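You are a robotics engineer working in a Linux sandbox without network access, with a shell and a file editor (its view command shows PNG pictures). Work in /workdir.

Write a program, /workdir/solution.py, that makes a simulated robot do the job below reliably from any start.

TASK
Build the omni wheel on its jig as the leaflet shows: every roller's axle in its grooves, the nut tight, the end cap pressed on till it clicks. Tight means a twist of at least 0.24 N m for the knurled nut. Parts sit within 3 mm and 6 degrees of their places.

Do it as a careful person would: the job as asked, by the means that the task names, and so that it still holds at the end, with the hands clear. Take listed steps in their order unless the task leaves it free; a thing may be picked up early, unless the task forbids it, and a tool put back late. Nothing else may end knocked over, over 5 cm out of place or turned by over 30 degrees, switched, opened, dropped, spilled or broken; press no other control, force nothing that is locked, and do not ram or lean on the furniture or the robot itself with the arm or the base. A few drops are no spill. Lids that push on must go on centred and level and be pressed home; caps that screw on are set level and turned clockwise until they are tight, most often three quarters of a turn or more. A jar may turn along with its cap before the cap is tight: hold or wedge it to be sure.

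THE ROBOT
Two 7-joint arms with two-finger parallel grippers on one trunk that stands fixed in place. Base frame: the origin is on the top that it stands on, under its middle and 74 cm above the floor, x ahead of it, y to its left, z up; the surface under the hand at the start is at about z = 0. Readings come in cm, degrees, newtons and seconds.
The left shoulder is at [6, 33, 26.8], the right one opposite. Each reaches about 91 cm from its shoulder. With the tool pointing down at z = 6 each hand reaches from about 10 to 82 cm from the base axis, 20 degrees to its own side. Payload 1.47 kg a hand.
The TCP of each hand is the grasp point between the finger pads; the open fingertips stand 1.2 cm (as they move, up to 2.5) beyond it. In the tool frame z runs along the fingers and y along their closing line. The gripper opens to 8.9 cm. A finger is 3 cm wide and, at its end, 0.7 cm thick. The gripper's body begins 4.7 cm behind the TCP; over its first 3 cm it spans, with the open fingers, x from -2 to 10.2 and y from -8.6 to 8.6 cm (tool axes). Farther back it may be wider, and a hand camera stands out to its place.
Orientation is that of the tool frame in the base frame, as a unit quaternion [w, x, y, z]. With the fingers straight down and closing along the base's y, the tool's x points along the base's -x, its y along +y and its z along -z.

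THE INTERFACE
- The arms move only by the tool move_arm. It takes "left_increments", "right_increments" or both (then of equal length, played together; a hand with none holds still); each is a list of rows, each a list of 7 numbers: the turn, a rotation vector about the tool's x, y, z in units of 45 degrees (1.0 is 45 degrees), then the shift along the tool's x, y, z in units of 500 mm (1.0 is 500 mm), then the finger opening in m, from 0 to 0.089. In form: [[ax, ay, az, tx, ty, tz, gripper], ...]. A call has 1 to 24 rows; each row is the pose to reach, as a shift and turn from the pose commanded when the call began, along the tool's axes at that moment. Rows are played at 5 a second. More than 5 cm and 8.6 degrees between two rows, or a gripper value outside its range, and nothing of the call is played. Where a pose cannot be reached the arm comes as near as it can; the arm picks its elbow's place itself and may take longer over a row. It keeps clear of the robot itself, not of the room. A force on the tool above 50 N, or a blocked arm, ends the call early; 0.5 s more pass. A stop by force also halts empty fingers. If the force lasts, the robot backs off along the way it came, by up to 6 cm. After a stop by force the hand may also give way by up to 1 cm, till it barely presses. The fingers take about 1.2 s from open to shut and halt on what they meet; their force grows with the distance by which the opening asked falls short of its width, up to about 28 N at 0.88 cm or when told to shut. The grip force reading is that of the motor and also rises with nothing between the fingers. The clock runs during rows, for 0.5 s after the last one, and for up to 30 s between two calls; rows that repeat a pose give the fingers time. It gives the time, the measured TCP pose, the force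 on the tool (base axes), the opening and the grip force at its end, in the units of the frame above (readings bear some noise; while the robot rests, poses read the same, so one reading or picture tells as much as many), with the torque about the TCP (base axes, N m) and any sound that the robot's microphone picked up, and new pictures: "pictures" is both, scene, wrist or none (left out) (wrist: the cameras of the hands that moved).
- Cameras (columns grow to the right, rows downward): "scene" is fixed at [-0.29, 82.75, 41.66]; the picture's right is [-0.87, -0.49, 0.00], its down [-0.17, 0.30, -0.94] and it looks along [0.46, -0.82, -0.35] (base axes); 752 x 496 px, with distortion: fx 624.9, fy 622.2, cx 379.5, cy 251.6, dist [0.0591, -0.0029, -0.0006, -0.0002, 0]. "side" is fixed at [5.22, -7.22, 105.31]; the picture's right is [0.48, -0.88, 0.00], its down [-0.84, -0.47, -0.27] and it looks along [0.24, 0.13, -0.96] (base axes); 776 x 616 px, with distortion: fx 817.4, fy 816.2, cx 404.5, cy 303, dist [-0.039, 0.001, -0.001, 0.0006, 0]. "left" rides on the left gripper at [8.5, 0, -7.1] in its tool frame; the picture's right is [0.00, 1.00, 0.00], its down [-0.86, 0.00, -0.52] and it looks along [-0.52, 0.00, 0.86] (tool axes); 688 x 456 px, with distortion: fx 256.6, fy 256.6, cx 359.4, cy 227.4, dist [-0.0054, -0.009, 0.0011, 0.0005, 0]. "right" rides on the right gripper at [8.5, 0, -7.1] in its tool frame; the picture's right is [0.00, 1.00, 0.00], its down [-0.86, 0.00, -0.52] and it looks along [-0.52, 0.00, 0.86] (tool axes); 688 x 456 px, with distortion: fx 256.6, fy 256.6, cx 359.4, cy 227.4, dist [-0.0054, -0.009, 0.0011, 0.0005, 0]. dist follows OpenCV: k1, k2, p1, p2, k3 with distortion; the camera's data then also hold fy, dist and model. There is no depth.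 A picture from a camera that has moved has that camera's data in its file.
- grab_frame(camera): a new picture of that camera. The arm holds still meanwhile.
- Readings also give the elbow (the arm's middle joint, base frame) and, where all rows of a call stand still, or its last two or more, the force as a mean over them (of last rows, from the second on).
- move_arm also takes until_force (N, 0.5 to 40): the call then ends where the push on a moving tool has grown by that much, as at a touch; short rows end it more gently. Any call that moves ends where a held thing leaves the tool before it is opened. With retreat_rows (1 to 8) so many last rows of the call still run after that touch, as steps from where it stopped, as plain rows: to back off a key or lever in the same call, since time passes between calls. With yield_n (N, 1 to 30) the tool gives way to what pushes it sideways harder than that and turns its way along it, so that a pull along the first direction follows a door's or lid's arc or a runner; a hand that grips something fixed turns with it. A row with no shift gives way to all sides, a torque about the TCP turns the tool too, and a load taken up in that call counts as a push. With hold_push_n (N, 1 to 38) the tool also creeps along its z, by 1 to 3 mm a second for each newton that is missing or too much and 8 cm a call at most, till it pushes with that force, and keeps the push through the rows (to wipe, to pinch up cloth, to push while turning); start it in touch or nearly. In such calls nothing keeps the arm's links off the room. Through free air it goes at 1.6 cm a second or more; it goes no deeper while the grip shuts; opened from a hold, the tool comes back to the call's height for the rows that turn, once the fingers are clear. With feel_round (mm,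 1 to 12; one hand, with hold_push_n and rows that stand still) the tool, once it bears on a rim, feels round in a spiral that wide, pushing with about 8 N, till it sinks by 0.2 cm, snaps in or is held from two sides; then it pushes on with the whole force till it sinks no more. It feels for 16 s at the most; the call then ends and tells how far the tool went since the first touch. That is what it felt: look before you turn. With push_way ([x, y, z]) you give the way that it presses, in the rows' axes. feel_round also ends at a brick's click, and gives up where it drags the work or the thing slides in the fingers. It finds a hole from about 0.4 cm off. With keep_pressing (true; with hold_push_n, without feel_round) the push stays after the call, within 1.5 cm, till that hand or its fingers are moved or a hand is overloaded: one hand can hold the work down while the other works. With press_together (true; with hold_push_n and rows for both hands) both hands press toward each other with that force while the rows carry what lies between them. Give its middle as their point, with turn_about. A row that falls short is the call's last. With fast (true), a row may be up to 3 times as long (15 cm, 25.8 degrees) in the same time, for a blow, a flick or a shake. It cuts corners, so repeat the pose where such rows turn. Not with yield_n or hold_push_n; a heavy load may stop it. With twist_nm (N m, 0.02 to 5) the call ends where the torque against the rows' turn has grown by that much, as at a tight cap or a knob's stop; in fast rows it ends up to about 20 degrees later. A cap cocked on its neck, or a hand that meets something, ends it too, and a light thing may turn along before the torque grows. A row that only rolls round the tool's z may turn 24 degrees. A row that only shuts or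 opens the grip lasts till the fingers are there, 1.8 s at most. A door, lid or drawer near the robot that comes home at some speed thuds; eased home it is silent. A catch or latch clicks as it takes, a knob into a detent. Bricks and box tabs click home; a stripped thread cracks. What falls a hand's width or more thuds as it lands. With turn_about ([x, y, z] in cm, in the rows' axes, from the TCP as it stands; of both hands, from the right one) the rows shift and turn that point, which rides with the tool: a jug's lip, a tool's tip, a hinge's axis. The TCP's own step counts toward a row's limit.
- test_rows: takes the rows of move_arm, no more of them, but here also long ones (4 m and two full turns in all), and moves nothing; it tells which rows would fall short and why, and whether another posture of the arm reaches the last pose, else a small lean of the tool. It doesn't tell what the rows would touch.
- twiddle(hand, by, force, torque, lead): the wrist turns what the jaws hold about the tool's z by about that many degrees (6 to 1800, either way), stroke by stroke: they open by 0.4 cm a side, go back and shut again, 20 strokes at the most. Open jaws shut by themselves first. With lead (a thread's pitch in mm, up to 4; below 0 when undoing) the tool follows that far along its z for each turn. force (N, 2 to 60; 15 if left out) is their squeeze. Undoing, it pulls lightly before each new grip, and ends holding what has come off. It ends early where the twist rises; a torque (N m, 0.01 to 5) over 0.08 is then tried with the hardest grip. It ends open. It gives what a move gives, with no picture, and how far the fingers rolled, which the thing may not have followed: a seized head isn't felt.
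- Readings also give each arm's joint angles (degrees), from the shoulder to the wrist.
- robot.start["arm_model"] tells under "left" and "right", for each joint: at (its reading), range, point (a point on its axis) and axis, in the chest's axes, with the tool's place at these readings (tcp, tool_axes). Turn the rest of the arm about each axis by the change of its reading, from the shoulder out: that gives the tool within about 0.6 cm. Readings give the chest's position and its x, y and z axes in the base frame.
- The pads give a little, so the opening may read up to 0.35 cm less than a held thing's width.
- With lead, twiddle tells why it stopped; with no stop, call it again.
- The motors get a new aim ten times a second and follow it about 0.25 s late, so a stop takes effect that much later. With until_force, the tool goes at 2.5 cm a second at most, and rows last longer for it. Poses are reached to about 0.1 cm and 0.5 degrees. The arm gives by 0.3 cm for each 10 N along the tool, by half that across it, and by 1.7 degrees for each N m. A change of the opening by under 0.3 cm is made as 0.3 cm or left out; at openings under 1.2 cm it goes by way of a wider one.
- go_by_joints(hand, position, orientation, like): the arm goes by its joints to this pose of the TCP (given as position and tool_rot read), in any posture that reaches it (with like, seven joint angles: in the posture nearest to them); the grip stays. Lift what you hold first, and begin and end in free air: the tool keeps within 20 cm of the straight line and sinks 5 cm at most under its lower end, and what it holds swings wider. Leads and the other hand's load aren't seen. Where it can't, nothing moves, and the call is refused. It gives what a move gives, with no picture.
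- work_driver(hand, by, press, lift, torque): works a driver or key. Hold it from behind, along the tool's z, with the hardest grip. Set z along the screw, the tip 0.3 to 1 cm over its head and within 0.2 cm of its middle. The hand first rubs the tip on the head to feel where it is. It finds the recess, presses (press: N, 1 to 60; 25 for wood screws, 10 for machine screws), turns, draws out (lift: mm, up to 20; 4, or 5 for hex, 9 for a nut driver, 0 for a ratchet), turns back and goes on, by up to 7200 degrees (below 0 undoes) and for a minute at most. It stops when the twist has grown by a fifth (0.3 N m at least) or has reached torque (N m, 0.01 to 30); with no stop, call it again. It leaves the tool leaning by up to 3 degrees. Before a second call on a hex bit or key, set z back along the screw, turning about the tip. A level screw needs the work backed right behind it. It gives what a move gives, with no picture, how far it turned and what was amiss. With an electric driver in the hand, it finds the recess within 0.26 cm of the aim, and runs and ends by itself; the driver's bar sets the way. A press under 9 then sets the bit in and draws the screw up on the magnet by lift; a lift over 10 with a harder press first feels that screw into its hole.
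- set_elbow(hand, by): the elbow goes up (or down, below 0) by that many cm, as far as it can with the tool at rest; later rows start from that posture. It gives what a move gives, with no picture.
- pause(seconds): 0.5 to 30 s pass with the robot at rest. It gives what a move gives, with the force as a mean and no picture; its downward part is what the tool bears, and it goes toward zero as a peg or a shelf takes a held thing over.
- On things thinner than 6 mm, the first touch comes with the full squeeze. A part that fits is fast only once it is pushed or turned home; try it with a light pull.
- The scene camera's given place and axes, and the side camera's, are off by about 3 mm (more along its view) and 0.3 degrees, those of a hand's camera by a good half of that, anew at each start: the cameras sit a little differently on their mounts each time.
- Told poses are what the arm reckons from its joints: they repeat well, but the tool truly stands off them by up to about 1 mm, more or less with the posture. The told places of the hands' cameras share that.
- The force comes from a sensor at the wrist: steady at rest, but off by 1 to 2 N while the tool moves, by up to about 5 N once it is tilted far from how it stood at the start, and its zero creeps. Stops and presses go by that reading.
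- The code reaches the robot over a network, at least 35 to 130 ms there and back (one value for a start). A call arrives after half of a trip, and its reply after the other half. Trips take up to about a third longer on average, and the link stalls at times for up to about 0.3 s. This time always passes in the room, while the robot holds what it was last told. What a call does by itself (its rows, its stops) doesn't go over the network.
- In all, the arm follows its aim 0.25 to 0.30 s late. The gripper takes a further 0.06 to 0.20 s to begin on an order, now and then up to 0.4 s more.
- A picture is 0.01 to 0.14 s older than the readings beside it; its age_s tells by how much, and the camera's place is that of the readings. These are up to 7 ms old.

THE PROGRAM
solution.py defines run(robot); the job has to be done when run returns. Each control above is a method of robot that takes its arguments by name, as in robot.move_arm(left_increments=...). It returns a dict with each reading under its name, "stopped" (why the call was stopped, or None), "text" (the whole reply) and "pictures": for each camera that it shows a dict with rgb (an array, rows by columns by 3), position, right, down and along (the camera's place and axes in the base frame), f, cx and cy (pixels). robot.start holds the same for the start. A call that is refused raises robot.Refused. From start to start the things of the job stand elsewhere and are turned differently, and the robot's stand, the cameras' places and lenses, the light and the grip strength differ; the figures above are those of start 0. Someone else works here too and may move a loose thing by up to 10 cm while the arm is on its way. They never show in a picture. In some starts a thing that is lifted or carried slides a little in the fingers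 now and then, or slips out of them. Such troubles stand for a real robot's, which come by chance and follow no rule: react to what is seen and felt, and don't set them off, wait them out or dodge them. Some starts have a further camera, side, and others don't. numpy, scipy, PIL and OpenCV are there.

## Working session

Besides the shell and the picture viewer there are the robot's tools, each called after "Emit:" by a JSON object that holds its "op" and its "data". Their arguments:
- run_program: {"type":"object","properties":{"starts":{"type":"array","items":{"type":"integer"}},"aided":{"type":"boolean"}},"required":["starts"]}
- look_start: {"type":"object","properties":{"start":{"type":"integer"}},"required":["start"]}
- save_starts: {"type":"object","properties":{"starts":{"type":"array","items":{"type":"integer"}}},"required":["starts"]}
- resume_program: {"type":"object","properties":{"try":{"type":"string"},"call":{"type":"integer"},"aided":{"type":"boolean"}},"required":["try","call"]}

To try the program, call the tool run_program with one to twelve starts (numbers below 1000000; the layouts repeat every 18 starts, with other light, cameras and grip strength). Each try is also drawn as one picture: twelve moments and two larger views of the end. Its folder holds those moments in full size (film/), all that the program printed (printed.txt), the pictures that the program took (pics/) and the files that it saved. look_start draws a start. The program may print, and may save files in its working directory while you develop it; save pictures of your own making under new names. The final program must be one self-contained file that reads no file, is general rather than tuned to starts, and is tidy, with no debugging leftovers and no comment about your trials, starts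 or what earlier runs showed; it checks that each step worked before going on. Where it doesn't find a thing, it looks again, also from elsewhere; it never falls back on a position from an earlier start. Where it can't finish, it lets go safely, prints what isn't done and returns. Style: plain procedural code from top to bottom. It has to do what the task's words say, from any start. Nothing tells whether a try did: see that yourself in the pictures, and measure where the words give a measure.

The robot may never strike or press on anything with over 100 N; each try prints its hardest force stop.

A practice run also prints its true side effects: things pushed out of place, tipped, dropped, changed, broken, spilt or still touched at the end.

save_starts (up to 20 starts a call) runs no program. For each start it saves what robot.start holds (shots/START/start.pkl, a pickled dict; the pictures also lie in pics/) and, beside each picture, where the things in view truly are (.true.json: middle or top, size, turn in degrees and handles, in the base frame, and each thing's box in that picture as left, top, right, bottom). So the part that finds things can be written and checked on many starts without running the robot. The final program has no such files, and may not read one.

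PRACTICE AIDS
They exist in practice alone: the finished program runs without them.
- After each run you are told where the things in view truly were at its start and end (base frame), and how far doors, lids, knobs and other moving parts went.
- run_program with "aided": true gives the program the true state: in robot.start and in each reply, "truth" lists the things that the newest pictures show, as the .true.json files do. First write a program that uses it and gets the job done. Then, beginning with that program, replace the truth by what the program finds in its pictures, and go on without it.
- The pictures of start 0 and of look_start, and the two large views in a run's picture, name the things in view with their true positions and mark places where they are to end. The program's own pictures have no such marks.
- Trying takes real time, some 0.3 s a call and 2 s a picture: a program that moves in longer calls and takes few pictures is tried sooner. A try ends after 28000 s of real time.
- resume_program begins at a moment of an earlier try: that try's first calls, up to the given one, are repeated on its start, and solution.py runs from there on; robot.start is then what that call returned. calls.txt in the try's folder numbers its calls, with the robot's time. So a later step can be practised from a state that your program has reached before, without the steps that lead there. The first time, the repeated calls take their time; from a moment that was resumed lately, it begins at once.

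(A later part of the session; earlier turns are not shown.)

```bash
cd /workdir; ls; ls src dev; wc -l src/*.py; ls /tmp/*.py /tmp/src_bak* -d; diff -r /tmp/src_bak6 src | head -300
```

```text
__pycache__
dev
pics
runs
shots
solution.py
src
start0
dev:
base.py
build.sh
c1.py
c2.py
c3.py
cal.py
cal2.py
cat.py
e1.py
e2.py
e3.py
e4.py
ev.py
final.sh
g1.py
he5.pkl
hooks.py
k1.py
k2.py
k3.py
k4.py
k5.py
k6.py
kin.py
lib.py
lint.py
m1.py
m2.py
m3.py
m4.py
m5.py
meas.py
r1.py
r2.py
rect.py
sheet.py
show.py
sub.py
t1.py
t10.py
t11.py
t12.py
t13.py
t2.py
t20.py
t21.py
t22.py
t23.py
t3.py
t4.py
t5.py
t6.py
t7.py
t8.py
t9.py
u1.py
u2.py
u3.py
u4.py
u5.py
v1.py
v2.py
v3.py
w1.py
w2.py
w3.py
x1.py
x_back.py
x_drop.py
x_stress.py

src:
a_base.py
b_shapes.py
c_arms.py
d_camera.py
e_fit.py
f_survey.py
g_pick.py
h_place.py
i_finish.py
z_run.py
   87 src/a_base.py
  166 src/b_shapes.py
  276 src/c_arms.py
  103 src/d_camera.py
  223 src/e_fit.py
  117 src/f_survey.py
  359 src/g_pick.py
  174 src/h_place.py
  115 src/i_finish.py
  108 src/z_run.py
 1728 total
/tmp/e.py
/tmp/q.py
/tmp/solution_039.py
/tmp/src_bak1
/tmp/src_bak2
/tmp/src_bak3
/tmp/src_bak4
/tmp/src_bak5
/tmp/src_bak6
/tmp/t.py
/tmp/x.py
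diff -r /tmp/src_bak6/a_base.py src/a_base.py
75a76,87
> def known(kind):
>     return [thing for thing in THINGS if thing["kind"] == kind]
> 
> 
> def built(kind=None):
>     return [thing for thing in THINGS if thing.get("built") and kind in (None, thing["kind"])]
> 
> 
> def loose(kind=None):
>     return [thing for thing in THINGS if not thing.get("built") and thing["kind"] in ([kind] if kind else GRIPS)]
> 
> 
diff -r /tmp/src_bak6/d_camera.py src/d_camera.py
2a3,5
> FULL = np.float32(16384)  # stands for 1 in the 16-bit images that a view keeps
> 
> 
51a55,58
> def packed(image):
>     return np.round(image * FULL).astype(np.int16)
> 
> 
56,57c63,65
<     return {"hand": hand, "tool": T, "opening": width(hand), "lens": picture, "image": image,
<             "gradients": gradients(image), "colours": colour_maps(hand, image)}
---
>     return {"hand": hand, "tool": T, "opening": width(hand), "lens": picture, "image": packed(image),
>             "gradients": [packed(slope) for slope in gradients(image)],
>             "colours": {name: packed(share) for name, share in colour_maps(hand, image).items()}}
81,82c89,90
<     return cv2.remap(image, pixels if pixels.ndim == 3 else pixels[None], None, cv2.INTER_LINEAR).reshape(
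<         *pixels.shape[:-1], *image.shape[2:])
---
>     values = cv2.remap(image, pixels if pixels.ndim == 3 else pixels[None], None, cv2.INTER_LINEAR)
>     return values.reshape(*pixels.shape[:-1], *image.shape[2:]) / FULL
diff -r /tmp/src_bak6/e_fit.py src/e_fit.py
118,120c118,120
< # Parts that may have toppled: the height of their origin when they lie, and their half profile.
< LYING = {"hub": (2.3, [(0, 2.3), (0.6, 2.3), (0.6, 1.1), (5.9, 1.1), (5.9, 0.5), (9, 0.5)]),
<          "nut": (1.7, [(0, 1.7), (1.4, 1.7)]), "cap": (1.09, [(0, 1.09), (1.5, 1.09)])}
---
> # Parts that may have toppled: the height of their origin and the tilt of their axis when they lie, their half profile.
> LYING = {"hub": (2.25, 101.6, [(0, 2.3), (0.6, 2.3), (0.6, 1.2), (5.8, 1.2), (5.8, 0.5), (8.9, 0.5)]),
>          "nut": (1.7, 90, [(0, 1.7), (1.4, 1.7)]), "cap": (1.09, 90, [(0, 1.09), (1.5, 1.09)])}
149a150,158
> def is_new(thing):
>     """Whether a thing can be where it seems to be, and isn't one that is known already."""
>     points = skin(thing)[:500]
>     inside = sum(solid_at(shape(t["kind"]), put(inv(t["pose"] @ shape(t["kind"])["frame"]), points)).mean()
>                  for t in built())
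>     return (inside < 0.25 and room_distance(points).min() > -1.5
>             and all(norm((thing["pose"] - t["pose"])[:3, 3]) > 1.6 for t in known(thing["kind"])))
> 
> 
151,152c160,161
<     """The likeliest poses of a kind of thing within a rectangle of the table."""
<     faces, period, origin = FACES[kind]
---
>     """The likeliest poses of a new thing of a kind within a rectangle of the table."""
>     (faces, period, origin), tilt = FACES[kind], 0
154,155c163,164
<         origin, profile = LYING[kind]
<         faces, period = [(0.85 * origin, [np.vstack([profile, np.multiply(profile[::-1], [1, -1])])])], 360
---
>         origin, tilt, profile = LYING[kind]
>         faces, period = [(0.8 * origin, [np.vstack([profile, np.multiply(profile[::-1], [1, -1])])])], 360
160,162c169,171
<         scores.append([sum(cv2.filter2D(maps[..., c], -1, weights[..., c]) for c in range(3))
<                        for weights in [template(loops, yaw) for yaw in yaws]])
<     scores = (np.mean(scores, 0) + np.min(scores, 0))[:, 45:-45, 45:-45] / 2
---
>         scores.append(np.array([sum(cv2.filter2D(maps[..., c], -1, weights[..., c]) for c in range(3))[45:-45, 45:-45]
>                                 for weights in [template(loops, yaw) for yaw in yaws]]))
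>     scores = (np.mean(scores, 0) + np.min(scores, 0)) / 2
167,168c176,178
<         yaw = yaws[scores[:, row, column].argmax()]
<         found.append({"kind": kind, "pose": pose(place, yaw, 90 * lying), "score": best.max()})
---
>         thing = {"kind": kind, "pose": pose(place, yaws[scores[:, row, column].argmax()], tilt), "score": best.max()}
>         if is_new(thing):
>             found.append(thing)
183,184c193,194
<         copy = {**thing, "pose": T}
<         fit([[copy]], views, slack, others, pose(yaw=yaw_of(T))[:3, :3])
---
>         copy, heading = {**thing, "pose": T}, yaw_of(T @ pose(pitch=-90 * toppled(thing)))
>         fit([[copy]], views, slack, others, pose(yaw=heading)[:3, :3])
199,201c209,213
<         starts = [nudged(start, [0, 0, 0, *np.cross([0, 0, tilt], start[:3, 2])]) @ pose(yaw=turn)
<                   for tilt in ((0, 12, -12) if kind == "hub" else (0,)) for turn in turns]
<         best = best_of(trial(T, [0.5, 0.5, 0.5, 8, 8, 8], 0.03 + 0.03 * (k > 0)) for k, T in enumerate(starts))
---
>         best = best_of(trial(start @ pose(yaw=turn), [0.5, 0.5, 0.05, 8, 0.5, 8], 0.01 * (turn != 0)) for turn in turns)
>         if best[0] < 0.55:  # it may lie on something
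>             starts = [nudged(start, [0, 0, 0, *np.cross([0, 0, tilt], start[:3, 2])]) @ pose(yaw=turn)
>                       for tilt in ((0, -20) if kind == "hub" else (0,)) for turn in turns]
>             best = best_of([best] + [trial(T, [0.5, 0.5, 0.5, 8, 8, 8], 0.1) for T in starts])
204,205c216,219
<         if len(views) > 1 and kind in GRIPS and (best[0] < 0.6 or start[2, 3] > 1.2):  # it may lie on something
<             best = best_of([best, trial(best[1], [0.5, 0.5, 0.6, 7, 7, 8], 0.15 * (start[2, 3] < 1.2))])
---
>         if len(views) > 1 and kind in GRIPS and (best[0] < 0.6 or start[2, 3] > 1.2):  # it may lean on something
>             tilts = [(0, 0), *circle(14 if "spider" in kind else 28, 8)[:8 * (best[0] < 0.45)]]
>             starts = [nudged(best[1] @ pose([0, 0, 0.6]), [0, 0, 0, *tilt, 0]) @ pose([0, 0, -0.6]) for tilt in tilts]
>             best = best_of([best] + [trial(T, [0.5, 0.5, 0.6, 8, 8, 8], 0.15 * (start[2, 3] < 1.2)) for T in starts])
diff -r /tmp/src_bak6/f_survey.py src/f_survey.py
12,23d11
< def known(kind):
<     return [thing for thing in THINGS if thing["kind"] == kind]
< 
< 
< def built(kind=None):
<     return [thing for thing in THINGS if thing.get("built") and kind in (None, thing["kind"])]
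< 
< 
< def loose(kind=None):
<     return [thing for thing in THINGS if not thing.get("built") and thing["kind"] in ([kind] if kind else GRIPS)]
< 
< 
47,55d34
< def is_new(thing):
<     """Whether a thing can be where it seems to be, and isn't one that is known already."""
<     points = skin(thing)[:500]
<     inside = sum(solid_at(shape(t["kind"]), put(inv(t["pose"] @ shape(t["kind"])["frame"]), points)).mean()
<                  for t in built())
<     return (inside < 0.25 and room_distance(thing["pose"][:3, 3]) > 0
<             and all(norm((thing["pose"] - t["pose"])[:3, 3]) > 1.6 for t in known(thing["kind"])))
< 
< 
60,62c39,40
<         found = [t for level in levels for t in candidates(kind, views, low, high, WANTED[kind] + 2, level, lying)]
<         found = sorted(found, key=lambda t: -t["score"])[:WANTED[kind] + 4]
<         finds += [(refine(thing, views), thing) for thing in found if is_new(thing)]
---
>         found = [t for level in levels for t in candidates(kind, views, low, high, WANTED[kind] + 3, level, lying)]
>         finds += [(refine(t, views), t) for t in sorted(found, key=lambda t: -t["score"])[:WANTED[kind] + 4]]
diff -r /tmp/src_bak6/g_pick.py src/g_pick.py
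157a158
>     print(f"The {thing['kind']} has slipped out of the fingers; looking for it.")
```

```bash
cd /workdir; cat src/a_base.py src/b_shapes.py
```

```text
"""Builds the omni wheel on its jig. Lengths are in cm, angles in degrees, poses are 4 x 4 matrices."""
import functools
import itertools
import math

import cv2
import numpy as np
from numpy.linalg import inv, norm
from scipy.spatial import cKDTree
from scipy.spatial.transform import Rotation

HANDS = ("left", "right")
DOWN = np.diag([-1.0, 1.0, -1.0, 1.0])  # fingers down, camera looking along x
NOW = {}     # the robot, its newest readings, and for each hand its opening and what it holds
ARM = {}     # kinematics of each arm
MOUNT = {}   # pose of each hand's camera in its tool frame
ROOM = {}    # the wall on the right and the leaflet
THINGS = []  # what has been found: kind, pose, and whether it is built in
TRIED = []   # grips that have been tried: hand and tool pose


# ---------------------------------------------------------------- poses

def pose(place=(0, 0, 0), yaw=0, pitch=0, roll=0):
    T = np.eye(4)
    T[:3, :3] = Rotation.from_euler("ZYX", [yaw, pitch, roll], degrees=True).as_matrix()
    T[:3, 3] = place
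    return T


def put(T, points):
    return np.asarray(points) @ T[:3, :3].T + T[:3, 3]


def nudged(T, step, axes=np.eye(3)):
    """T shifted by step[:3] and turned about its own origin by step[3:], both along the given axes."""
    step = np.r_[step, np.zeros(6 - len(step))]
    out = T.copy()
    out[:3, 3] += axes @ step[:3]
    out[:3, :3] = Rotation.from_rotvec(axes @ step[3:], degrees=True).as_matrix() @ T[:3, :3]
    return out


def raised(T, height):
    return nudged(T, [0, 0, height])


def step_between(A, B, axes=np.eye(3)):
    """The step that nudges A into B."""
    turn = Rotation.from_matrix(B[:3, :3] @ A[:3, :3].T).as_rotvec(degrees=True)
    return np.r_[axes.T @ (B[:3, 3] - A[:3, 3]), axes.T @ turn]


def yaw_of(T):
    return math.degrees(math.atan2(T[1, 0], T[0, 0]))


def tool(hand):
    T = pose(NOW["reply"][hand + "_position"] + NOW[hand]["offset"])
    T[:3, :3] = Rotation.from_quat(np.roll(NOW["reply"][hand + "_tool_rot"], -1)).as_matrix()
    return T


def joints(hand):
    return np.array(NOW["reply"][hand + "_joint angles"], float)


def width(hand):
    return NOW["reply"][hand + "_width"]


def other(hand):
    return HANDS[hand == "left"]


def known(kind):
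    return [thing for thing in THINGS if thing["kind"] == kind]


def built(kind=None):
    return [thing for thing in THINGS if thing.get("built") and kind in (None, thing["kind"])]


def loose(kind=None):
    return [thing for thing in THINGS if not thing.get("built") and thing["kind"] in ([kind] if kind else GRIPS)]


# ---------------------------------------------------------------- shapes of the parts and the gripper

CELL = 0.025
SEAT = 4.84  # from the wheel's axis to a roller's axle


def circle(radius, count=48):
    angle = np.arange(count) * 2 * np.pi / count
    return np.c_[np.cos(angle), np.sin(angle)] * np.reshape(radius, (-1, 1))


def oblong(x, y, offset=(0, 0)):
    return np.array([[x, y], [-x, y], [-x, -y], [x, -y]]) + offset


def star(yaw, grooves=False):
    """Outline of a spider's layer with a notch for a roller toward yaw."""
    groove = [(4.6, 2.42), (4.6, 3.06), (5.07, 3.06), (5.07, 2.42)] * grooves
    half = np.array([(1.99, 1.1), (3.39, 2.42), *groove, (5.38, 2.42), (5.38, 3.09)])
    arm = np.vstack([half, [(4.3, 4.3)], half[::-1, ::-1]])
    return np.vstack([arm @ pose(yaw=yaw + 90 * k)[:2, :2].T for k in range(4)])


def spider(low, high, yaw, grooves=False):
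    hole, floor = oblong(1.14, 1.14), high - 0.39 * grooves
    return [(star(yaw), low, floor, hole)] + [(star(yaw, True), floor, high, hole)] * grooves


def barrel(z):
    return 1.39 - 0.48 * (z / 2.33) ** 2


# Each thing as flat slabs (outline, bottom, top, hole) and turned pieces (radius against height, bore).
SLABS = {
    "jig": [(oblong(5.37, 5.37), 0, 0.81, None), (oblong(0.44, 0.44), 2.75, 4.15, None)],
    "hub": [(oblong(1.085, 1.085), 0.58, 5.89, None)],
    "inner spider": spider(0, 1.65, 0, True),
    "middle spider": spider(0, 1.27, 0) + spider(1.27, 2.92, 45, True),
    "outer spider": spider(0, 0.9, 45),
    "nut": [(circle([1.77, 1.58] * 12, 24), 0, 1.39, circle(0.61, 24))],
    "rest": [(oblong(2.5, 0.8), 0, 1.0, None)],
    "tray": [(oblong(9.2, 3.2), 0, 0.3, None)] + [(oblong(9.2, 0.4, (0, y)), 0.3, 2.2, None) for y in (-2.8, 2.8)],
}
TURNED = {
    "jig": [([(2.2, 0.81), (2.2, 2.75)], 0)],
    "hub": [([(2.3, 0), (2.3, 0.58)], 0), ([(0.5, 5.89), (0.5, 9.06)], 0)],
    "washer": [([(1.9, 0), (1.9, 0.4)], 0.64)],
    "rest": [([(0.5, 1.0), (0.5, 1.7)], 0)],
    "wheel": [([(6.3, 3.3), (6.3, 9.2)], 0), ([(1.8, 9.2), (1.8, 12.2)], 0)],
    "cap": [([(1.09, 0), (1.09, 1.16)], 0), ([(1.09, 1.16), (0.7, 1.59)], 0)],
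    "roller": [([(barrel(z), z) for z in np.linspace(-2.33, 2.33, 15)], 0),
               ([(0.15, -3.0), (0.15, -2.33)], 0), ([(0.15, 2.33), (0.15, 3.0)], 0)],
}


def line_points(a, b):
    count = max(1, int(norm(b - a) / 0.2))
    points = a + ((np.arange(count) + 0.5) / count)[:, None] * (b - a)
    return np.c_[points, np.tile((b - a) / norm(b - a), (count, 1))]


def solid_at(model, points):
    cell = np.clip((points - model["low"]) / CELL + 0.5, 0, model["last"]).astype(np.intp)
    return (model["plan"][cell[..., 1], cell[..., 0]] & model["levels"][cell[..., 2]]) > 0


@functools.cache
def shape(kind):
    """A thing's volume, its sharp edges (point and direction), its round flanks and points all over its skin."""
    slabs, edges, flanks = list(SLABS.get(kind, [])), [], []
    rims = [(loop, z) for border, low, high, hole in slabs for loop in (border, hole) for z in (low, high)]
    for border, low, high, hole in slabs:
        for corner in [*border, *(hole if hole is not None and len(hole) == 4 else [])]:
            edges.append(line_points(np.r_[corner, low], np.r_[corner, high]))
    for profile, bore in TURNED.get(kind, []):
        hole = circle(bore, 24) if bore else None
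        rims += [(loop, z) for r, z in (profile[0], profile[-1]) for loop in (circle(r, int(10 + 22 * r)), hole)]
        for (r0, z0), (r1, z1) in itertools.pairwise(profile):
            slabs.append((circle(min(r0, r1)), z0, z1, hole))
            side = line_points(np.array([r0, z0]), np.array([r1, z1]))
            flanks += [(r, z, (r1 - r0) / (z1 - z0)) for r, z in side[:, :2]]
    corners = np.array([(*p, z) for border, low, high, _ in slabs for p in border for z in (low, high)])
    model = {"low": corners.min(0) - 0.1, "high": corners.max(0) + 0.1, "flanks": np.reshape(flanks, (-1, 3)),
             "frame": pose(pitch=90 * (kind == "roller"))}
    size = np.ceil((model["high"] - model["low"]) / CELL).astype(int)
    model.update(last=size - 1, plan=np.zeros(size[1::-1], np.uint32), levels=np.zeros(size[2], np.uint32))
    heights = model["low"][2] + CELL * np.arange(size[2])
    for bit, (border, low, high, hole) in enumerate(slabs):
        loops = [np.round((loop - model["low"][:2]) / CELL).astype(np.int32)
                 for loop in (border, hole) if loop is not None]
        mask = cv2.erode(cv2.fillPoly(np.zeros(size[1::-1], np.uint8), loops, 1), np.ones((3, 3)))
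        model["plan"] |= mask.astype(np.uint32) << bit
        model["levels"] |= ((heights > low - 0.001) & (heights < high + 0.001)).astype(np.uint32) << bit
    level = np.vstack([line_points(np.r_[a, z], np.r_[b, z]) for loop, z in rims if loop is not None
                       for a, b in zip(loop, np.roll(loop, -1, 0))])
    across = np.cross(level[:, 3:], [0, 0, 0.09])
    around = sum(solid_at(model, level[:, :3] + s * across + [0, 0, up]) for s in (-1, 1) for up in (-0.09, 0.09))
    model["edges"] = np.vstack(edges + [level[(around % 2 == 1) | (kind in ("roller", "cap"))]])
    grid = np.stack(np.meshgrid(*[np.arange(a + 0.16, b, 0.22) for a, b in zip(model["low"], model["high"])]), -1)
    grid = grid[solid_at(model, grid)]
    buried = np.all([solid_at(model, grid + d) for d in 0.23 * np.r_[np.eye(3), -np.eye(3)]], 0)
    model["skin"] = np.random.default_rng(0).permutation(np.vstack([grid[~buried], model["edges"][:, :3]]))
    return model


def skin(thing):
    model = shape(thing["kind"])
    return put(thing["pose"] @ model["frame"], model["skin"])


def outline(kind, T, eye):
    """Points and directions of the edges that the thing may show to this eye."""
    model = shape(kind)
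    T = T @ model["frame"]
    eye, (r, z, slope), edges = put(inv(T), eye), model["flanks"].T, [model["edges"]]
    spread = (r + slope * (eye[2] - z)) / max(1e-6, norm(eye[:2]))
    for side in (1, -1):
        angle = math.atan2(eye[1], eye[0]) + side * np.arccos(np.clip(spread, -1, 1))
        points = np.c_[r * np.cos(angle), r * np.sin(angle), z]
        along = np.cross(np.c_[np.cos(angle), np.sin(angle), -slope], points - eye)
        edges.append(np.c_[points, along / norm(along, axis=1)[:, None]][abs(spread) < 1])
    edges = np.vstack(edges)
    if kind in ("washer", "hub"):  # steel mirrors what is around it, which wipes out the edges at its foot
        on_flange = (edges[:, 2] <= 0.8) & (norm(edges[:, :2], axis=1) <= 1.6) & (kind == "hub")
        edges = edges[(edges[:, 2] > 0.39) & ~on_flange]
    return put(T, edges[:, :3]), edges[:, 3:] @ T[:3, :3].T


def crossing(points, eye, low, high):
    """Where the sight lines from points (0) to the eye (1) enter and leave a box."""
    ray = eye - points + 1e-9
    a, b = (low - points) / ray, (high - points) / ray
    return np.maximum(np.minimum(a, b).max(-1), 0), np.minimum(np.maximum(a, b).min(-1), 1)


def hides(kind, T, points, eye):
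    model = shape(kind)
    back = inv(T @ model["frame"])
    points, eye = put(back, points), put(back, eye)
    enter, leave = crossing(points, eye, model["low"], model["high"])
    enter = np.maximum(enter, 0.06 / norm(eye - points, axis=1))
    hidden = leave > enter
    share = enter[hidden, None] + (leave - enter)[hidden, None] * np.linspace(0, 1, 40) ** 1.5
    hidden[hidden] = solid_at(model, points[hidden, None] + share[..., None] * (eye - points[hidden, None])).any(1)
    return hidden


def fingertip(opening):
    """How far the fingertips stand beyond the TCP; they swing on links."""
    return math.sqrt(5.7 ** 2 - (opening / 2 - 0.75) ** 2) - 3.17


def gripper_boxes(opening):
    """The gripper as boxes in the tool frame: their low corners and their high corners."""
    y, z = opening / 2, fingertip(opening)
    knuckle = 5.2 + 0.4 * opening
    half = [(-1.5, y, z - 1.4, 1.5, y + 0.72, z), (-1.5, y, z - 4.6, 1.5, y + 1.3, z - 1.4),
            (-2, 0, -7.5, 2, knuckle, -4.3), (-2.8, 0, -18, 2.8, 5.2, -6.5)]
    for k in range(4):
        out, depth = np.interp([k, k + 1], [0, 4], [y + 1.3, knuckle]), np.interp(k, [0, 4], [z - 3.7, -4.3])
        half.append((-1.7, out[0] - 1.5, -4.3, 1.7, out[1], depth))
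    boxes = np.array(half + [(a, -e, c, d, -b, f) for a, b, c, d, e, f in half]
                     + [(6.8, -1.6, -10, 10.3, 1.6, -5.5), (2, -1, -14, 7, 1, -8.5), (-5, -2, -18, -2, 2, -7)])
    return boxes[:, :3], boxes[:, 3:]
```

```bash
cd /workdir; cat src/c_arms.py src/d_camera.py
```

```text
# ---------------------------------------------------------------- arms

# Balls that enclose the right arm (the left is its mirror): link, place from the shoulder at zero angles, radius.
LINK_BALLS = np.array([
    [1, 0, 7, 0, 5.2], [1, 0, 7, 8, 5.2], [1, 0, 3.5, 13, 5], [1, 0, 0, 18, 5], [2, 2, 0, 24, 5],
    [2, 5.25, 0, 29.3, 5.2], [3, 5.25, -8, 29.3, 5.5], [3, 1.5, -7.5, 35, 5.2], [3, -2.5, -4, 41, 4.8],
    [3, -2.5, 0, 46, 4.5], [4, -2.5, -1, 52, 4.3], [4, -2.5, -5, 58, 4], [4, -2.5, -6, 63.5, 4.3],
    [5, -2.5, 0, 63.5, 4.3], [5, -10.1, 0, 62, 4.5], [5, -10.1, 0, 68, 4.3]])
TOOL_BALLS = np.array([[0, 0, -14, 4.3], [0, 0, -8.5, 4], [8.7, 0, -8, 2.3], [5.5, 0, -10.5, 1.5],
                       [-3.5, 0, -10, 2.3], [0, 4.5, -6, 2.2], [0, -4.5, -6, 2.2], [0, 0, 0, 2.5]])
RADII = np.r_[LINK_BALLS[:, 4], TOOL_BALLS[:, 3]]
BERTH = np.r_[np.full(len(RADII) - 3, 2.4), 3.9, 3.9, 2.4]  # what the robot keeps between these and its other arm
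HIGH = 20   # height of the TCP at which a hand and its load pass over everything on the table
REAR = -24  # the elbows stay ahead of this x


def load_arms(start):
    chest, axes = np.array(start["chest position"], float), np.array(start["chest axes"], float).T
    for hand, told in start["arm_model"].items():
        axis = np.array(told["axis"]) @ axes.T
        ARM[hand] = {"at": np.array(told["at"]), "range": np.array(told["range"]).T,
                     "point": np.array(told["point"]) @ axes.T + chest, "axis": axis / norm(axis, axis=1)[:, None],
                     "tcp": axes @ told["tcp"] + chest, "tool": axes @ np.array(told["tool_axes"]).T}
        point, axis, tcp, R, _ = [part[0] for part in forward(hand, np.zeros((1, 7)))]
        ARM[hand].update(at=np.zeros(7), point=point, axis=axis, tcp=tcp, tool=R,
                         balls=point[0] + LINK_BALLS[:, 1:4] * [1, 1 if hand == "right" else -1, 1])


def forward(hand, q):
    """Joint points, joint axes, TCP, tool axes and link turns for the postures q (n x 7)."""
    arm, n = ARM[hand], len(q)
    R, shift = np.tile(np.eye(3), (n, 1, 1)), np.zeros((n, 3))
    points, axes, turns = np.empty((n, 7, 3)), np.empty((n, 7, 3)), np.empty((n, 7, 3, 3))
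    angles = np.radians(q - arm["at"])[..., None, None]
    for i, (point, (x, y, z)) in enumerate(zip(arm["point"], arm["axis"])):
        points[:, i], axes[:, i] = R @ point + shift, R @ arm["axis"][i]
        K = np.array([[0, -z, y], [z, 0, -x], [-y, x, 0]])
        R = turns[:, i] = R @ (np.eye(3) + np.sin(angles[:, i]) * K + (1 - np.cos(angles[:, i])) * (K @ K))
        shift = points[:, i] - R @ point
    return points, axes, R @ arm["tcp"] + shift, R @ arm["tool"], turns


def reach(hand, q, T, rounds):
    """Moves the postures q by the least joint motion to the tool pose T; also tells which got there."""
    for _ in range(rounds):
        points, axes, tcp, R, _ = forward(hand, q)
        miss = np.c_[(T[:3, 3] - tcp) / 30, Rotation.from_matrix(T[:3, :3] @ R.transpose(0, 2, 1)).as_rotvec()]
        J = np.concatenate([np.cross(axes, tcp[:, None] - points) / 30, axes], 2)
        dq = np.degrees(J @ np.linalg.solve(J.transpose(0, 2, 1) @ J + 1e-3 * np.eye(6), miss[..., None]))[..., 0]
        q = np.clip(q + dq * np.minimum(1, 25 / (abs(dq).max(1, keepdims=True) + 1e-9)), *ARM[hand]["range"])
    return q, norm(miss, axis=1) < 3e-3


def arm_balls(hand, q):
    points, _, tcp, R, turns = forward(hand, q)
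    k = LINK_BALLS[:, 0].astype(int)
    links = points[:, k] + np.einsum("nkij,kj->nki", turns[:, k], ARM[hand]["balls"] - ARM[hand]["point"][k])
    return np.concatenate([links, tcp[:, None] + TOOL_BALLS[:, :3] @ R.transpose(0, 2, 1)], 1)


def rod_distance(points, a, b):
    a, along = np.array(a, float), np.subtract(b, a)
    t = np.clip((points - a) @ along / (along @ along), 0, 1)
    return norm(points - a - t[..., None] * along, axis=-1)


def room_distance(points):
    """Distance of points from the walls, the unseen room behind, the leaflet, and the mast with its foot and plate."""
    x, y, z = np.moveaxis(put(inv(ROOM["leaflet"]), points), -1, 0)
    board = np.maximum.reduce([0.587 * z - 0.81 * x, abs(y) - 21, z - 26.5])
    foot = np.maximum(norm(points[..., :2] - [-0.6, 0], axis=-1) - 5.0, points[..., 2] - 8)
    plate = abs(points - [-3, 0, 9.7]) - [10, 2.5, 1.4]
    return np.minimum.reduce([board, 20.5 - x, points[..., 1] - ROOM["wall"], points[..., 0] - REAR, foot,
                              norm(np.maximum(plate, 0), axis=-1) + np.minimum(plate.max(-1), 0),
                              rod_distance(points, [-1, 0, 11], [-19, 0, 80]) - 2.3])


def arm_clearance(hand, q):
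    """For each posture, the least gap between the arm and the room, the robot and the parts' height.
    Down among the parts the gripper is left to gripper_gap()."""
    balls, links = arm_balls(hand, q), len(LINK_BALLS)
    gap = room_distance(balls)
    gap[:, links:] += np.where(balls[:, -1:, 2] < HIGH - 3, 6, 1)
    gap[:, :links] = np.minimum(gap[:, :links], balls[:, :links, 2] - 11)
    for side in HANDS:
        shoulder, k = ARM[side]["point"][0], 8 * (side == hand)
        column = rod_distance(balls, shoulder * [1, 1, 0], shoulder) - 5.2 - BERTH * (side != hand)
        gap[:, k:] = np.minimum(gap, column)[:, k:]
    gap[:, 12:] = np.minimum(gap[:, 12:], (norm(balls[:, 12:, None] - balls[:, None, :4], axis=-1) - RADII[:4]).min(2))
    return (gap - RADII).min(1)


def gap_between_arms(hand, q, q_other):
    distance = norm(arm_balls(hand, q)[:, :, None] - arm_balls(other(hand), q_other[None])[0], axis=-1)
    return (distance - RADII - RADII[:, None] - np.maximum(BERTH, BERTH[:, None])).min((1, 2))


def posture_cost(hand, q):
    low, high = ARM[hand]["range"]
    slack, gap = np.minimum(q - low, high - q) - [0, 0, 0, 6, 0, 0, 0], arm_clearance(hand, q)
    return ((np.maximum(0, 15 - slack) ** 2).sum(1) / 10 + 3 * np.maximum(0, 5 - gap) ** 2
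            + 1000 * ((gap < 0.5) | (slack.min(1) < 3)))


def postures(hand, poses):
    """Chains of postures in which the arm follows the poses, best first, with their costs."""
    aim = poses[0][:3, 3] - ARM[hand]["point"][0]
    bearing = math.degrees(math.atan2(aim[1], aim[0])) * (1 if hand == "right" else -1)
    seeds = [[bearing + turn, raise_by, -turn * k, 130, -0.3 * turn, 70, roll] for turn in range(-100, 101, 20)
             for raise_by, k in ((-20, 1), (20, 1), (-50, 0.7)) for roll in (-100, 100)]
    first, ok = reach(hand, np.array([joints(hand)] + seeds), poses[0], 24)
    chain = [first[ok]]
    if not ok.any():
        return [], np.zeros(0)
    cost = posture_cost(hand, chain[0])
    for T in poses[1:]:
        q, ok = reach(hand, chain[-1], T, 7)
        chain, cost = chain + [q], np.maximum(cost, posture_cost(hand, q) + 1000 * ~ok)
    cost += (abs(chain[0][:, 2]) + abs(chain[0][:, 4])) / 20 + abs(chain[0] - joints(hand)).sum(1) / 60
    order = [i for i in np.argsort(cost) if cost[i] < 1000]
    return np.stack(chain, 1)[order], cost[order]


def call(name, **arguments):
    NOW["reply"] = getattr(NOW["robot"], name)(**arguments)
    NOW["heard"] += "".join(line for line in NOW["reply"]["text"].splitlines() if line.startswith("heard"))
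    return NOW["reply"]


def aimed(hand):
    return NOW[hand]["aim"]


def note_aim(hand, T):
    """Keeps the pose that the arm has been sent to: rows count from it, and the measured pose scatters round it."""
    miss = step_between(T, tool(hand))
    log("      aim", hand, miss) if 0.14 < norm(miss[:3]) else None  # dbg
    NOW[hand]["aim"] = T if norm(miss[:3]) < 0.25 and norm(miss[3:]) < 1.5 else tool(hand)


def move(hand, T, opening=None, step=3.0, turn=7, rest=0, **options):
    """Moves the tool along a straight line to T, or holds it still for None. Tells why it stopped early, if so."""
    if opening is not None:
        NOW[hand]["opening"] = opening
    while True:
        here = aimed(hand)
        way = np.zeros(6) if T is None else step_between(here, T, here[:3, :3])
        count = max(1, math.ceil(max(norm(way[:3]) / step, norm(way[3:]) / turn)))
        shares = np.minimum(1, np.arange(1, count + rest + 1) / count)[:24]
        rows = [[*(way[3:] * s / 45), *(way[:3] * s / 50), NOW[hand]["opening"] / 100] for s in shares]
        reply = call("move_arm", **{hand + "_increments": np.array(rows).tolist()}, **options)
        stopped = reply["stopped"] or ("out of reach" if "out of reach" in reply["text"] else None)
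        share = put(inv(here), tool(hand)[:3, 3]) @ way[:3] / (way[:3] @ way[:3] + 1e-9) if stopped else shares[-1]
        on_line = "hold_push_n" not in options and (not stopped or "row's line" in stopped)
        note_aim(hand, nudged(here, share * way, here[:3, :3]) if on_line else tool(hand))
        if stopped or count <= 24 or norm(step_between(here, tool(hand))) < 1:
            return stopped


def grip(hand, opening):
    move(hand, None, opening, rest=2)


def gap_on_line(hand, T):
    """The least clearance of the arm if the tool goes straight to T."""
    here, q, gaps = aimed(hand), joints(hand)[None], []
    for share in np.linspace(0.2, 1, 5):
        q, ok = reach(hand, q, nudged(here, share * step_between(here, T)), 6)
        gaps.append(arm_clearance(hand, q)[0] - 9 * (not ok[0]))
    return min(gaps)


def lift(hand):
    """Raises the hand to the height for travelling: straight up, or aslant if the arm needs the room."""
    if aimed(hand)[2, 3] < HIGH - 0.5:
        ends = [nudged(above(aimed(hand)), [*shift, 0]) for shift in [(0, 0), *circle(2, 8), *circle(4, 8)]]
        end = next((T for T in ends if gap_on_line(hand, T) > 0), None)
        log("NOTE lift aslant", None if end is None else (end - ends[0])[:2, 3]) if end is not ends[0] else None  # dbg
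        move(hand, max(ends, key=lambda T: gap_on_line(hand, T)) if end is None else end)


def way_to(hand, chain):
    """The postures from the present one to the end of a chain, or None if the room or the parts are in the way."""
    way = joints(hand) + np.linspace(0, 1, 21)[:, None] * (chain[0] - joints(hand))
    gap, heights = arm_clearance(hand, way), forward(hand, way)[2][:, 2]
    if gap.min() > min(1, gap[0] - 0.1, gap[-1] - 0.1) and heights.min() > min(HIGH, heights[0]) - 2.5:
        return np.vstack([way, chain[1:]])
    return None


def clear_of_other(hand, way, q_other):
    gap = gap_between_arms(hand, way, q_other)
    return gap.min() > min(0.5, gap[0] - 0.1) and gap[-1] > 0.5


def swing(hand, T, q):
    if NOW[hand]["thing"] and not holds(hand):
        return False
    try:
        call("go_by_joints", hand=hand, position=(T[:3, 3] - NOW[hand]["offset"]).tolist(), like=q.tolist(),
             orientation=np.roll(Rotation.from_matrix(T[:3, :3]).as_quat(), 1).tolist())
    except NOW["robot"].Refused:
        return False
    note_aim(hand, T)
    return norm(step_between(tool(hand), T)[:3]) < 1


def rest_poses(hand):
    side = 1 if hand == "left" else -1
    return [pose([33, 35 * side, 33]) @ DOWN, pose([30, 33 * side, 66], 0, -40) @ DOWN]


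def swing_to(hand, T, passing=None):
    """Goes by the joints to T in the best posture with a clear way there that also clears the other arm's postures."""
    for chain in postures(hand, [T])[0]:
        if arm_clearance(hand, chain)[0] > 1.5 and (passing is None or clear_of_other(other(hand), passing, chain[0])):
            way = way_to(hand, chain)
            if way is not None and clear_of_other(hand, way, joints(other(hand))) and swing(hand, T, chain[0]):
                return True
    return False


def park(hand, passing=None):
    """Takes a hand out of the way; if postures of the other arm are given, out of their way too."""
    if passing is None and any(norm((tool(hand) - T)[:3, 3]) < 2 for T in rest_poses(hand)):
        return True
    lift(hand)
    for attempt in range(3 if passing is None else 1):
        log("park: no way", hand, attempt, joints(hand)) if attempt else None  # dbg
        if attempt == 2:
            move(hand, above_middle(hand))
        if attempt > 0:
            swing_to(hand, aimed(hand))
        if any(swing_to(hand, T, passing) for T in rest_poses(hand)):
            return True
    return False


def above(T):
    return raised(T, max(0, HIGH - T[2, 3]))


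def above_middle(hand):
    """The tool as it is turned now, high over the middle of the table."""
    return nudged(tool(hand), [28, 0, 28] - tool(hand)[:3, 3])


def travel(hand, *poses):
    """Brings the tool over the table to above the first pose, ready to go on through all of them."""
    poses = [above(poses[0]), *poses]
    if not len(postures(hand, poses)[0]):
        return False
    park(other(hand))
    lift(hand)
    for detour in (None, rest_poses(hand)[0], pose([30, 0, 30]) @ DOWN):
        if NOW[hand]["thing"] and not holds(hand):
            break
        if detour is not None:
            log("travel: detour", hand, joints(hand))  # dbg
            if not go_over(hand, [detour]):
                continue
        if go_over(hand, poses):
            return True
    return False


def go_over(hand, poses):
    """Goes by the joints to the first pose, in a posture that suits the others too; the other arm makes room."""
    ways = [way for chain in postures(hand, poses)[0][:25] for way in [way_to(hand, chain)] if way is not None]
    clear = [way for way in ways if clear_of_other(hand, way, joints(other(hand)))]
    if any(swing(hand, poses[0], way[20]) for way in clear[:4]):
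        return True
    log("go over: making room", hand, len(ways), len(clear))  # dbg
    return any(park(other(hand), way) and swing(hand, poses[0], way[20]) for way in ways[:5])


# ---------------------------------------------------------------- pictures

FULL = np.float32(16384)  # stands for 1 in the 16-bit images that a view keeps


def told_camera(picture):
    T = pose(picture["position"])
    T[:3, :3] = Rotation.from_matrix(np.array([picture["right"], picture["down"], picture["along"]]).T).as_matrix()
    return T


def load_cameras(start):
    for hand in HANDS:
        MOUNT[hand] = inv(tool(hand)) @ told_camera(start["pictures"][hand])
        NOW[hand]["told mount"] = MOUNT[hand]


def gradients(image):
    return [cv2.Sobel(image, -1, dx, 1 - dx, ksize=3, scale=1 / 8) for dx in (1, 0)]


def edge_field(image, floor):
    """Direction of the edges as a vector at twice their angle: of length 1 at clear edges, 0 on even ground."""
    gx, gy = gradients(image)
    xx, yy, xy = [(a * b).sum(2) for a, b in ((gx, gx), (gy, gy), (gx, gy))]
    return np.dstack([xx - yy, 2 * xy]) / (xx + yy + (floor * (image.mean(2) + 0.15)) ** 2)[..., None]


def between(values, low, high, soft):
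    return np.clip(np.minimum(values - low, high - values) / soft + 0.5, 0, 1)


def colour_maps(hand, image):
    """How well each pixel fits each colour, judged against the table as this hand's camera first saw it."""
    level = np.log(image + 0.03)
    red, blue, light = level[..., 0] - level[..., 1], level[..., 2] - level[..., 1], level.mean(2)
    if "table" not in NOW[hand]:
        counts, bins = np.histogram(red[:len(red) // 2], 100, (-0.5, 0.5))
        table = abs(red - bins[counts.argmax()] - 0.005) < 0.03
        NOW[hand]["table"] = [np.median(channel[table]) for channel in (red, blue, light)]
    red, blue = red - NOW[hand]["table"][0], blue - NOW[hand]["table"][1]
    table = between(red, -0.1, 0.065, 0.04) * between(blue, -0.12, 0.12, 0.05)
    light = light - (np.median(light[table > 0.9]) if table.mean() > 0.05 else NOW[hand]["table"][2])
    neutral = between(red, 0.065, 0.24, 0.04) * between(blue, -0.06, 0.3, 0.05)
    return {"table": table,
            "grey": neutral * between(light, -0.55, 9, 0.2),
            "dark": neutral * between(light, -9, -0.42, 0.2),
            "steel": neutral * between(light, -0.95, 9, 0.2),
            "wood": between(red, 0.21, 0.5, 0.05) * between(blue, -0.5, -0.04, 0.05),
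            "blue": between(blue, 0.38, 9, 0.2),
            "orange": between(red, 0.48, 1.1, 0.1) * between(blue, -9, -0.22, 0.1),
            "red": between(red, 0.55, 9, 0.2) * between(blue, -0.22, 0.3, 0.1)}


def packed(image):
    return np.round(image * FULL).astype(np.int16)


def make_view(hand, picture):
    T = tool(hand)
    T[:3, :3] = told_camera(picture)[:3, :3] @ NOW[hand]["told mount"][:3, :3].T
    image = cv2.GaussianBlur(picture["rgb"].astype(np.float32) / 255, (0, 0), 0.7)
    return {"hand": hand, "tool": T, "opening": width(hand), "lens": picture, "image": packed(image),
            "gradients": [packed(slope) for slope in gradients(image)],
            "colours": {name: packed(share) for name, share in colour_maps(hand, image).items()}}


def look(hand):
    return make_view(hand, NOW["robot"].grab_frame(camera=hand)["pictures"][hand])


def camera(view):
    return view["tool"] @ MOUNT[view["hand"]]


def project(view, points):
    lens = view["lens"]
    x, y, z = np.moveaxis(put(inv(camera(view)), points), -1, 0)
    x, y = [np.clip(c / np.maximum(z, 1e-3), -1.7, 1.7) for c in (x, y)]
    k1, k2, p1, p2, k3 = lens["dist"]
    r2 = np.minimum(x * x + y * y, 3.2)
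    scale = 1 + r2 * (k1 + r2 * (k2 + r2 * k3))
    return np.stack([lens["f"] * (x * scale + 2 * p1 * x * y + p2 * (r2 + 2 * x * x)) + lens["cx"],
                     lens["fy"] * (y * scale + 2 * p2 * x * y + p1 * (r2 + 2 * y * y)) + lens["cy"]], -1)


def sample(image, pixels):
    pixels = pixels.astype(np.float32)
    values = cv2.remap(image, pixels if pixels.ndim == 3 else pixels[None], None, cv2.INTER_LINEAR)
    return values.reshape(*pixels.shape[:-1], *image.shape[2:]) / FULL


def in_sight(view, points):
    """Whether points lie in the picture and not behind the gripper."""
    pixels = project(view, points)
    seen = np.all((pixels > 4) & (pixels < np.array(view["image"].shape[1::-1]) - 5), -1)
    low, high = gripper_boxes(view["opening"])
    enter, leave = crossing(put(inv(view["tool"]), points[seen])[:, None], MOUNT[view["hand"]][:3, 3],
                            low[:-3] - [0.1, 0, 0], high[:-3] + [0.1, 0, 0.1])
    seen[seen] = ~(leave > enter).any(1)
    return seen
```

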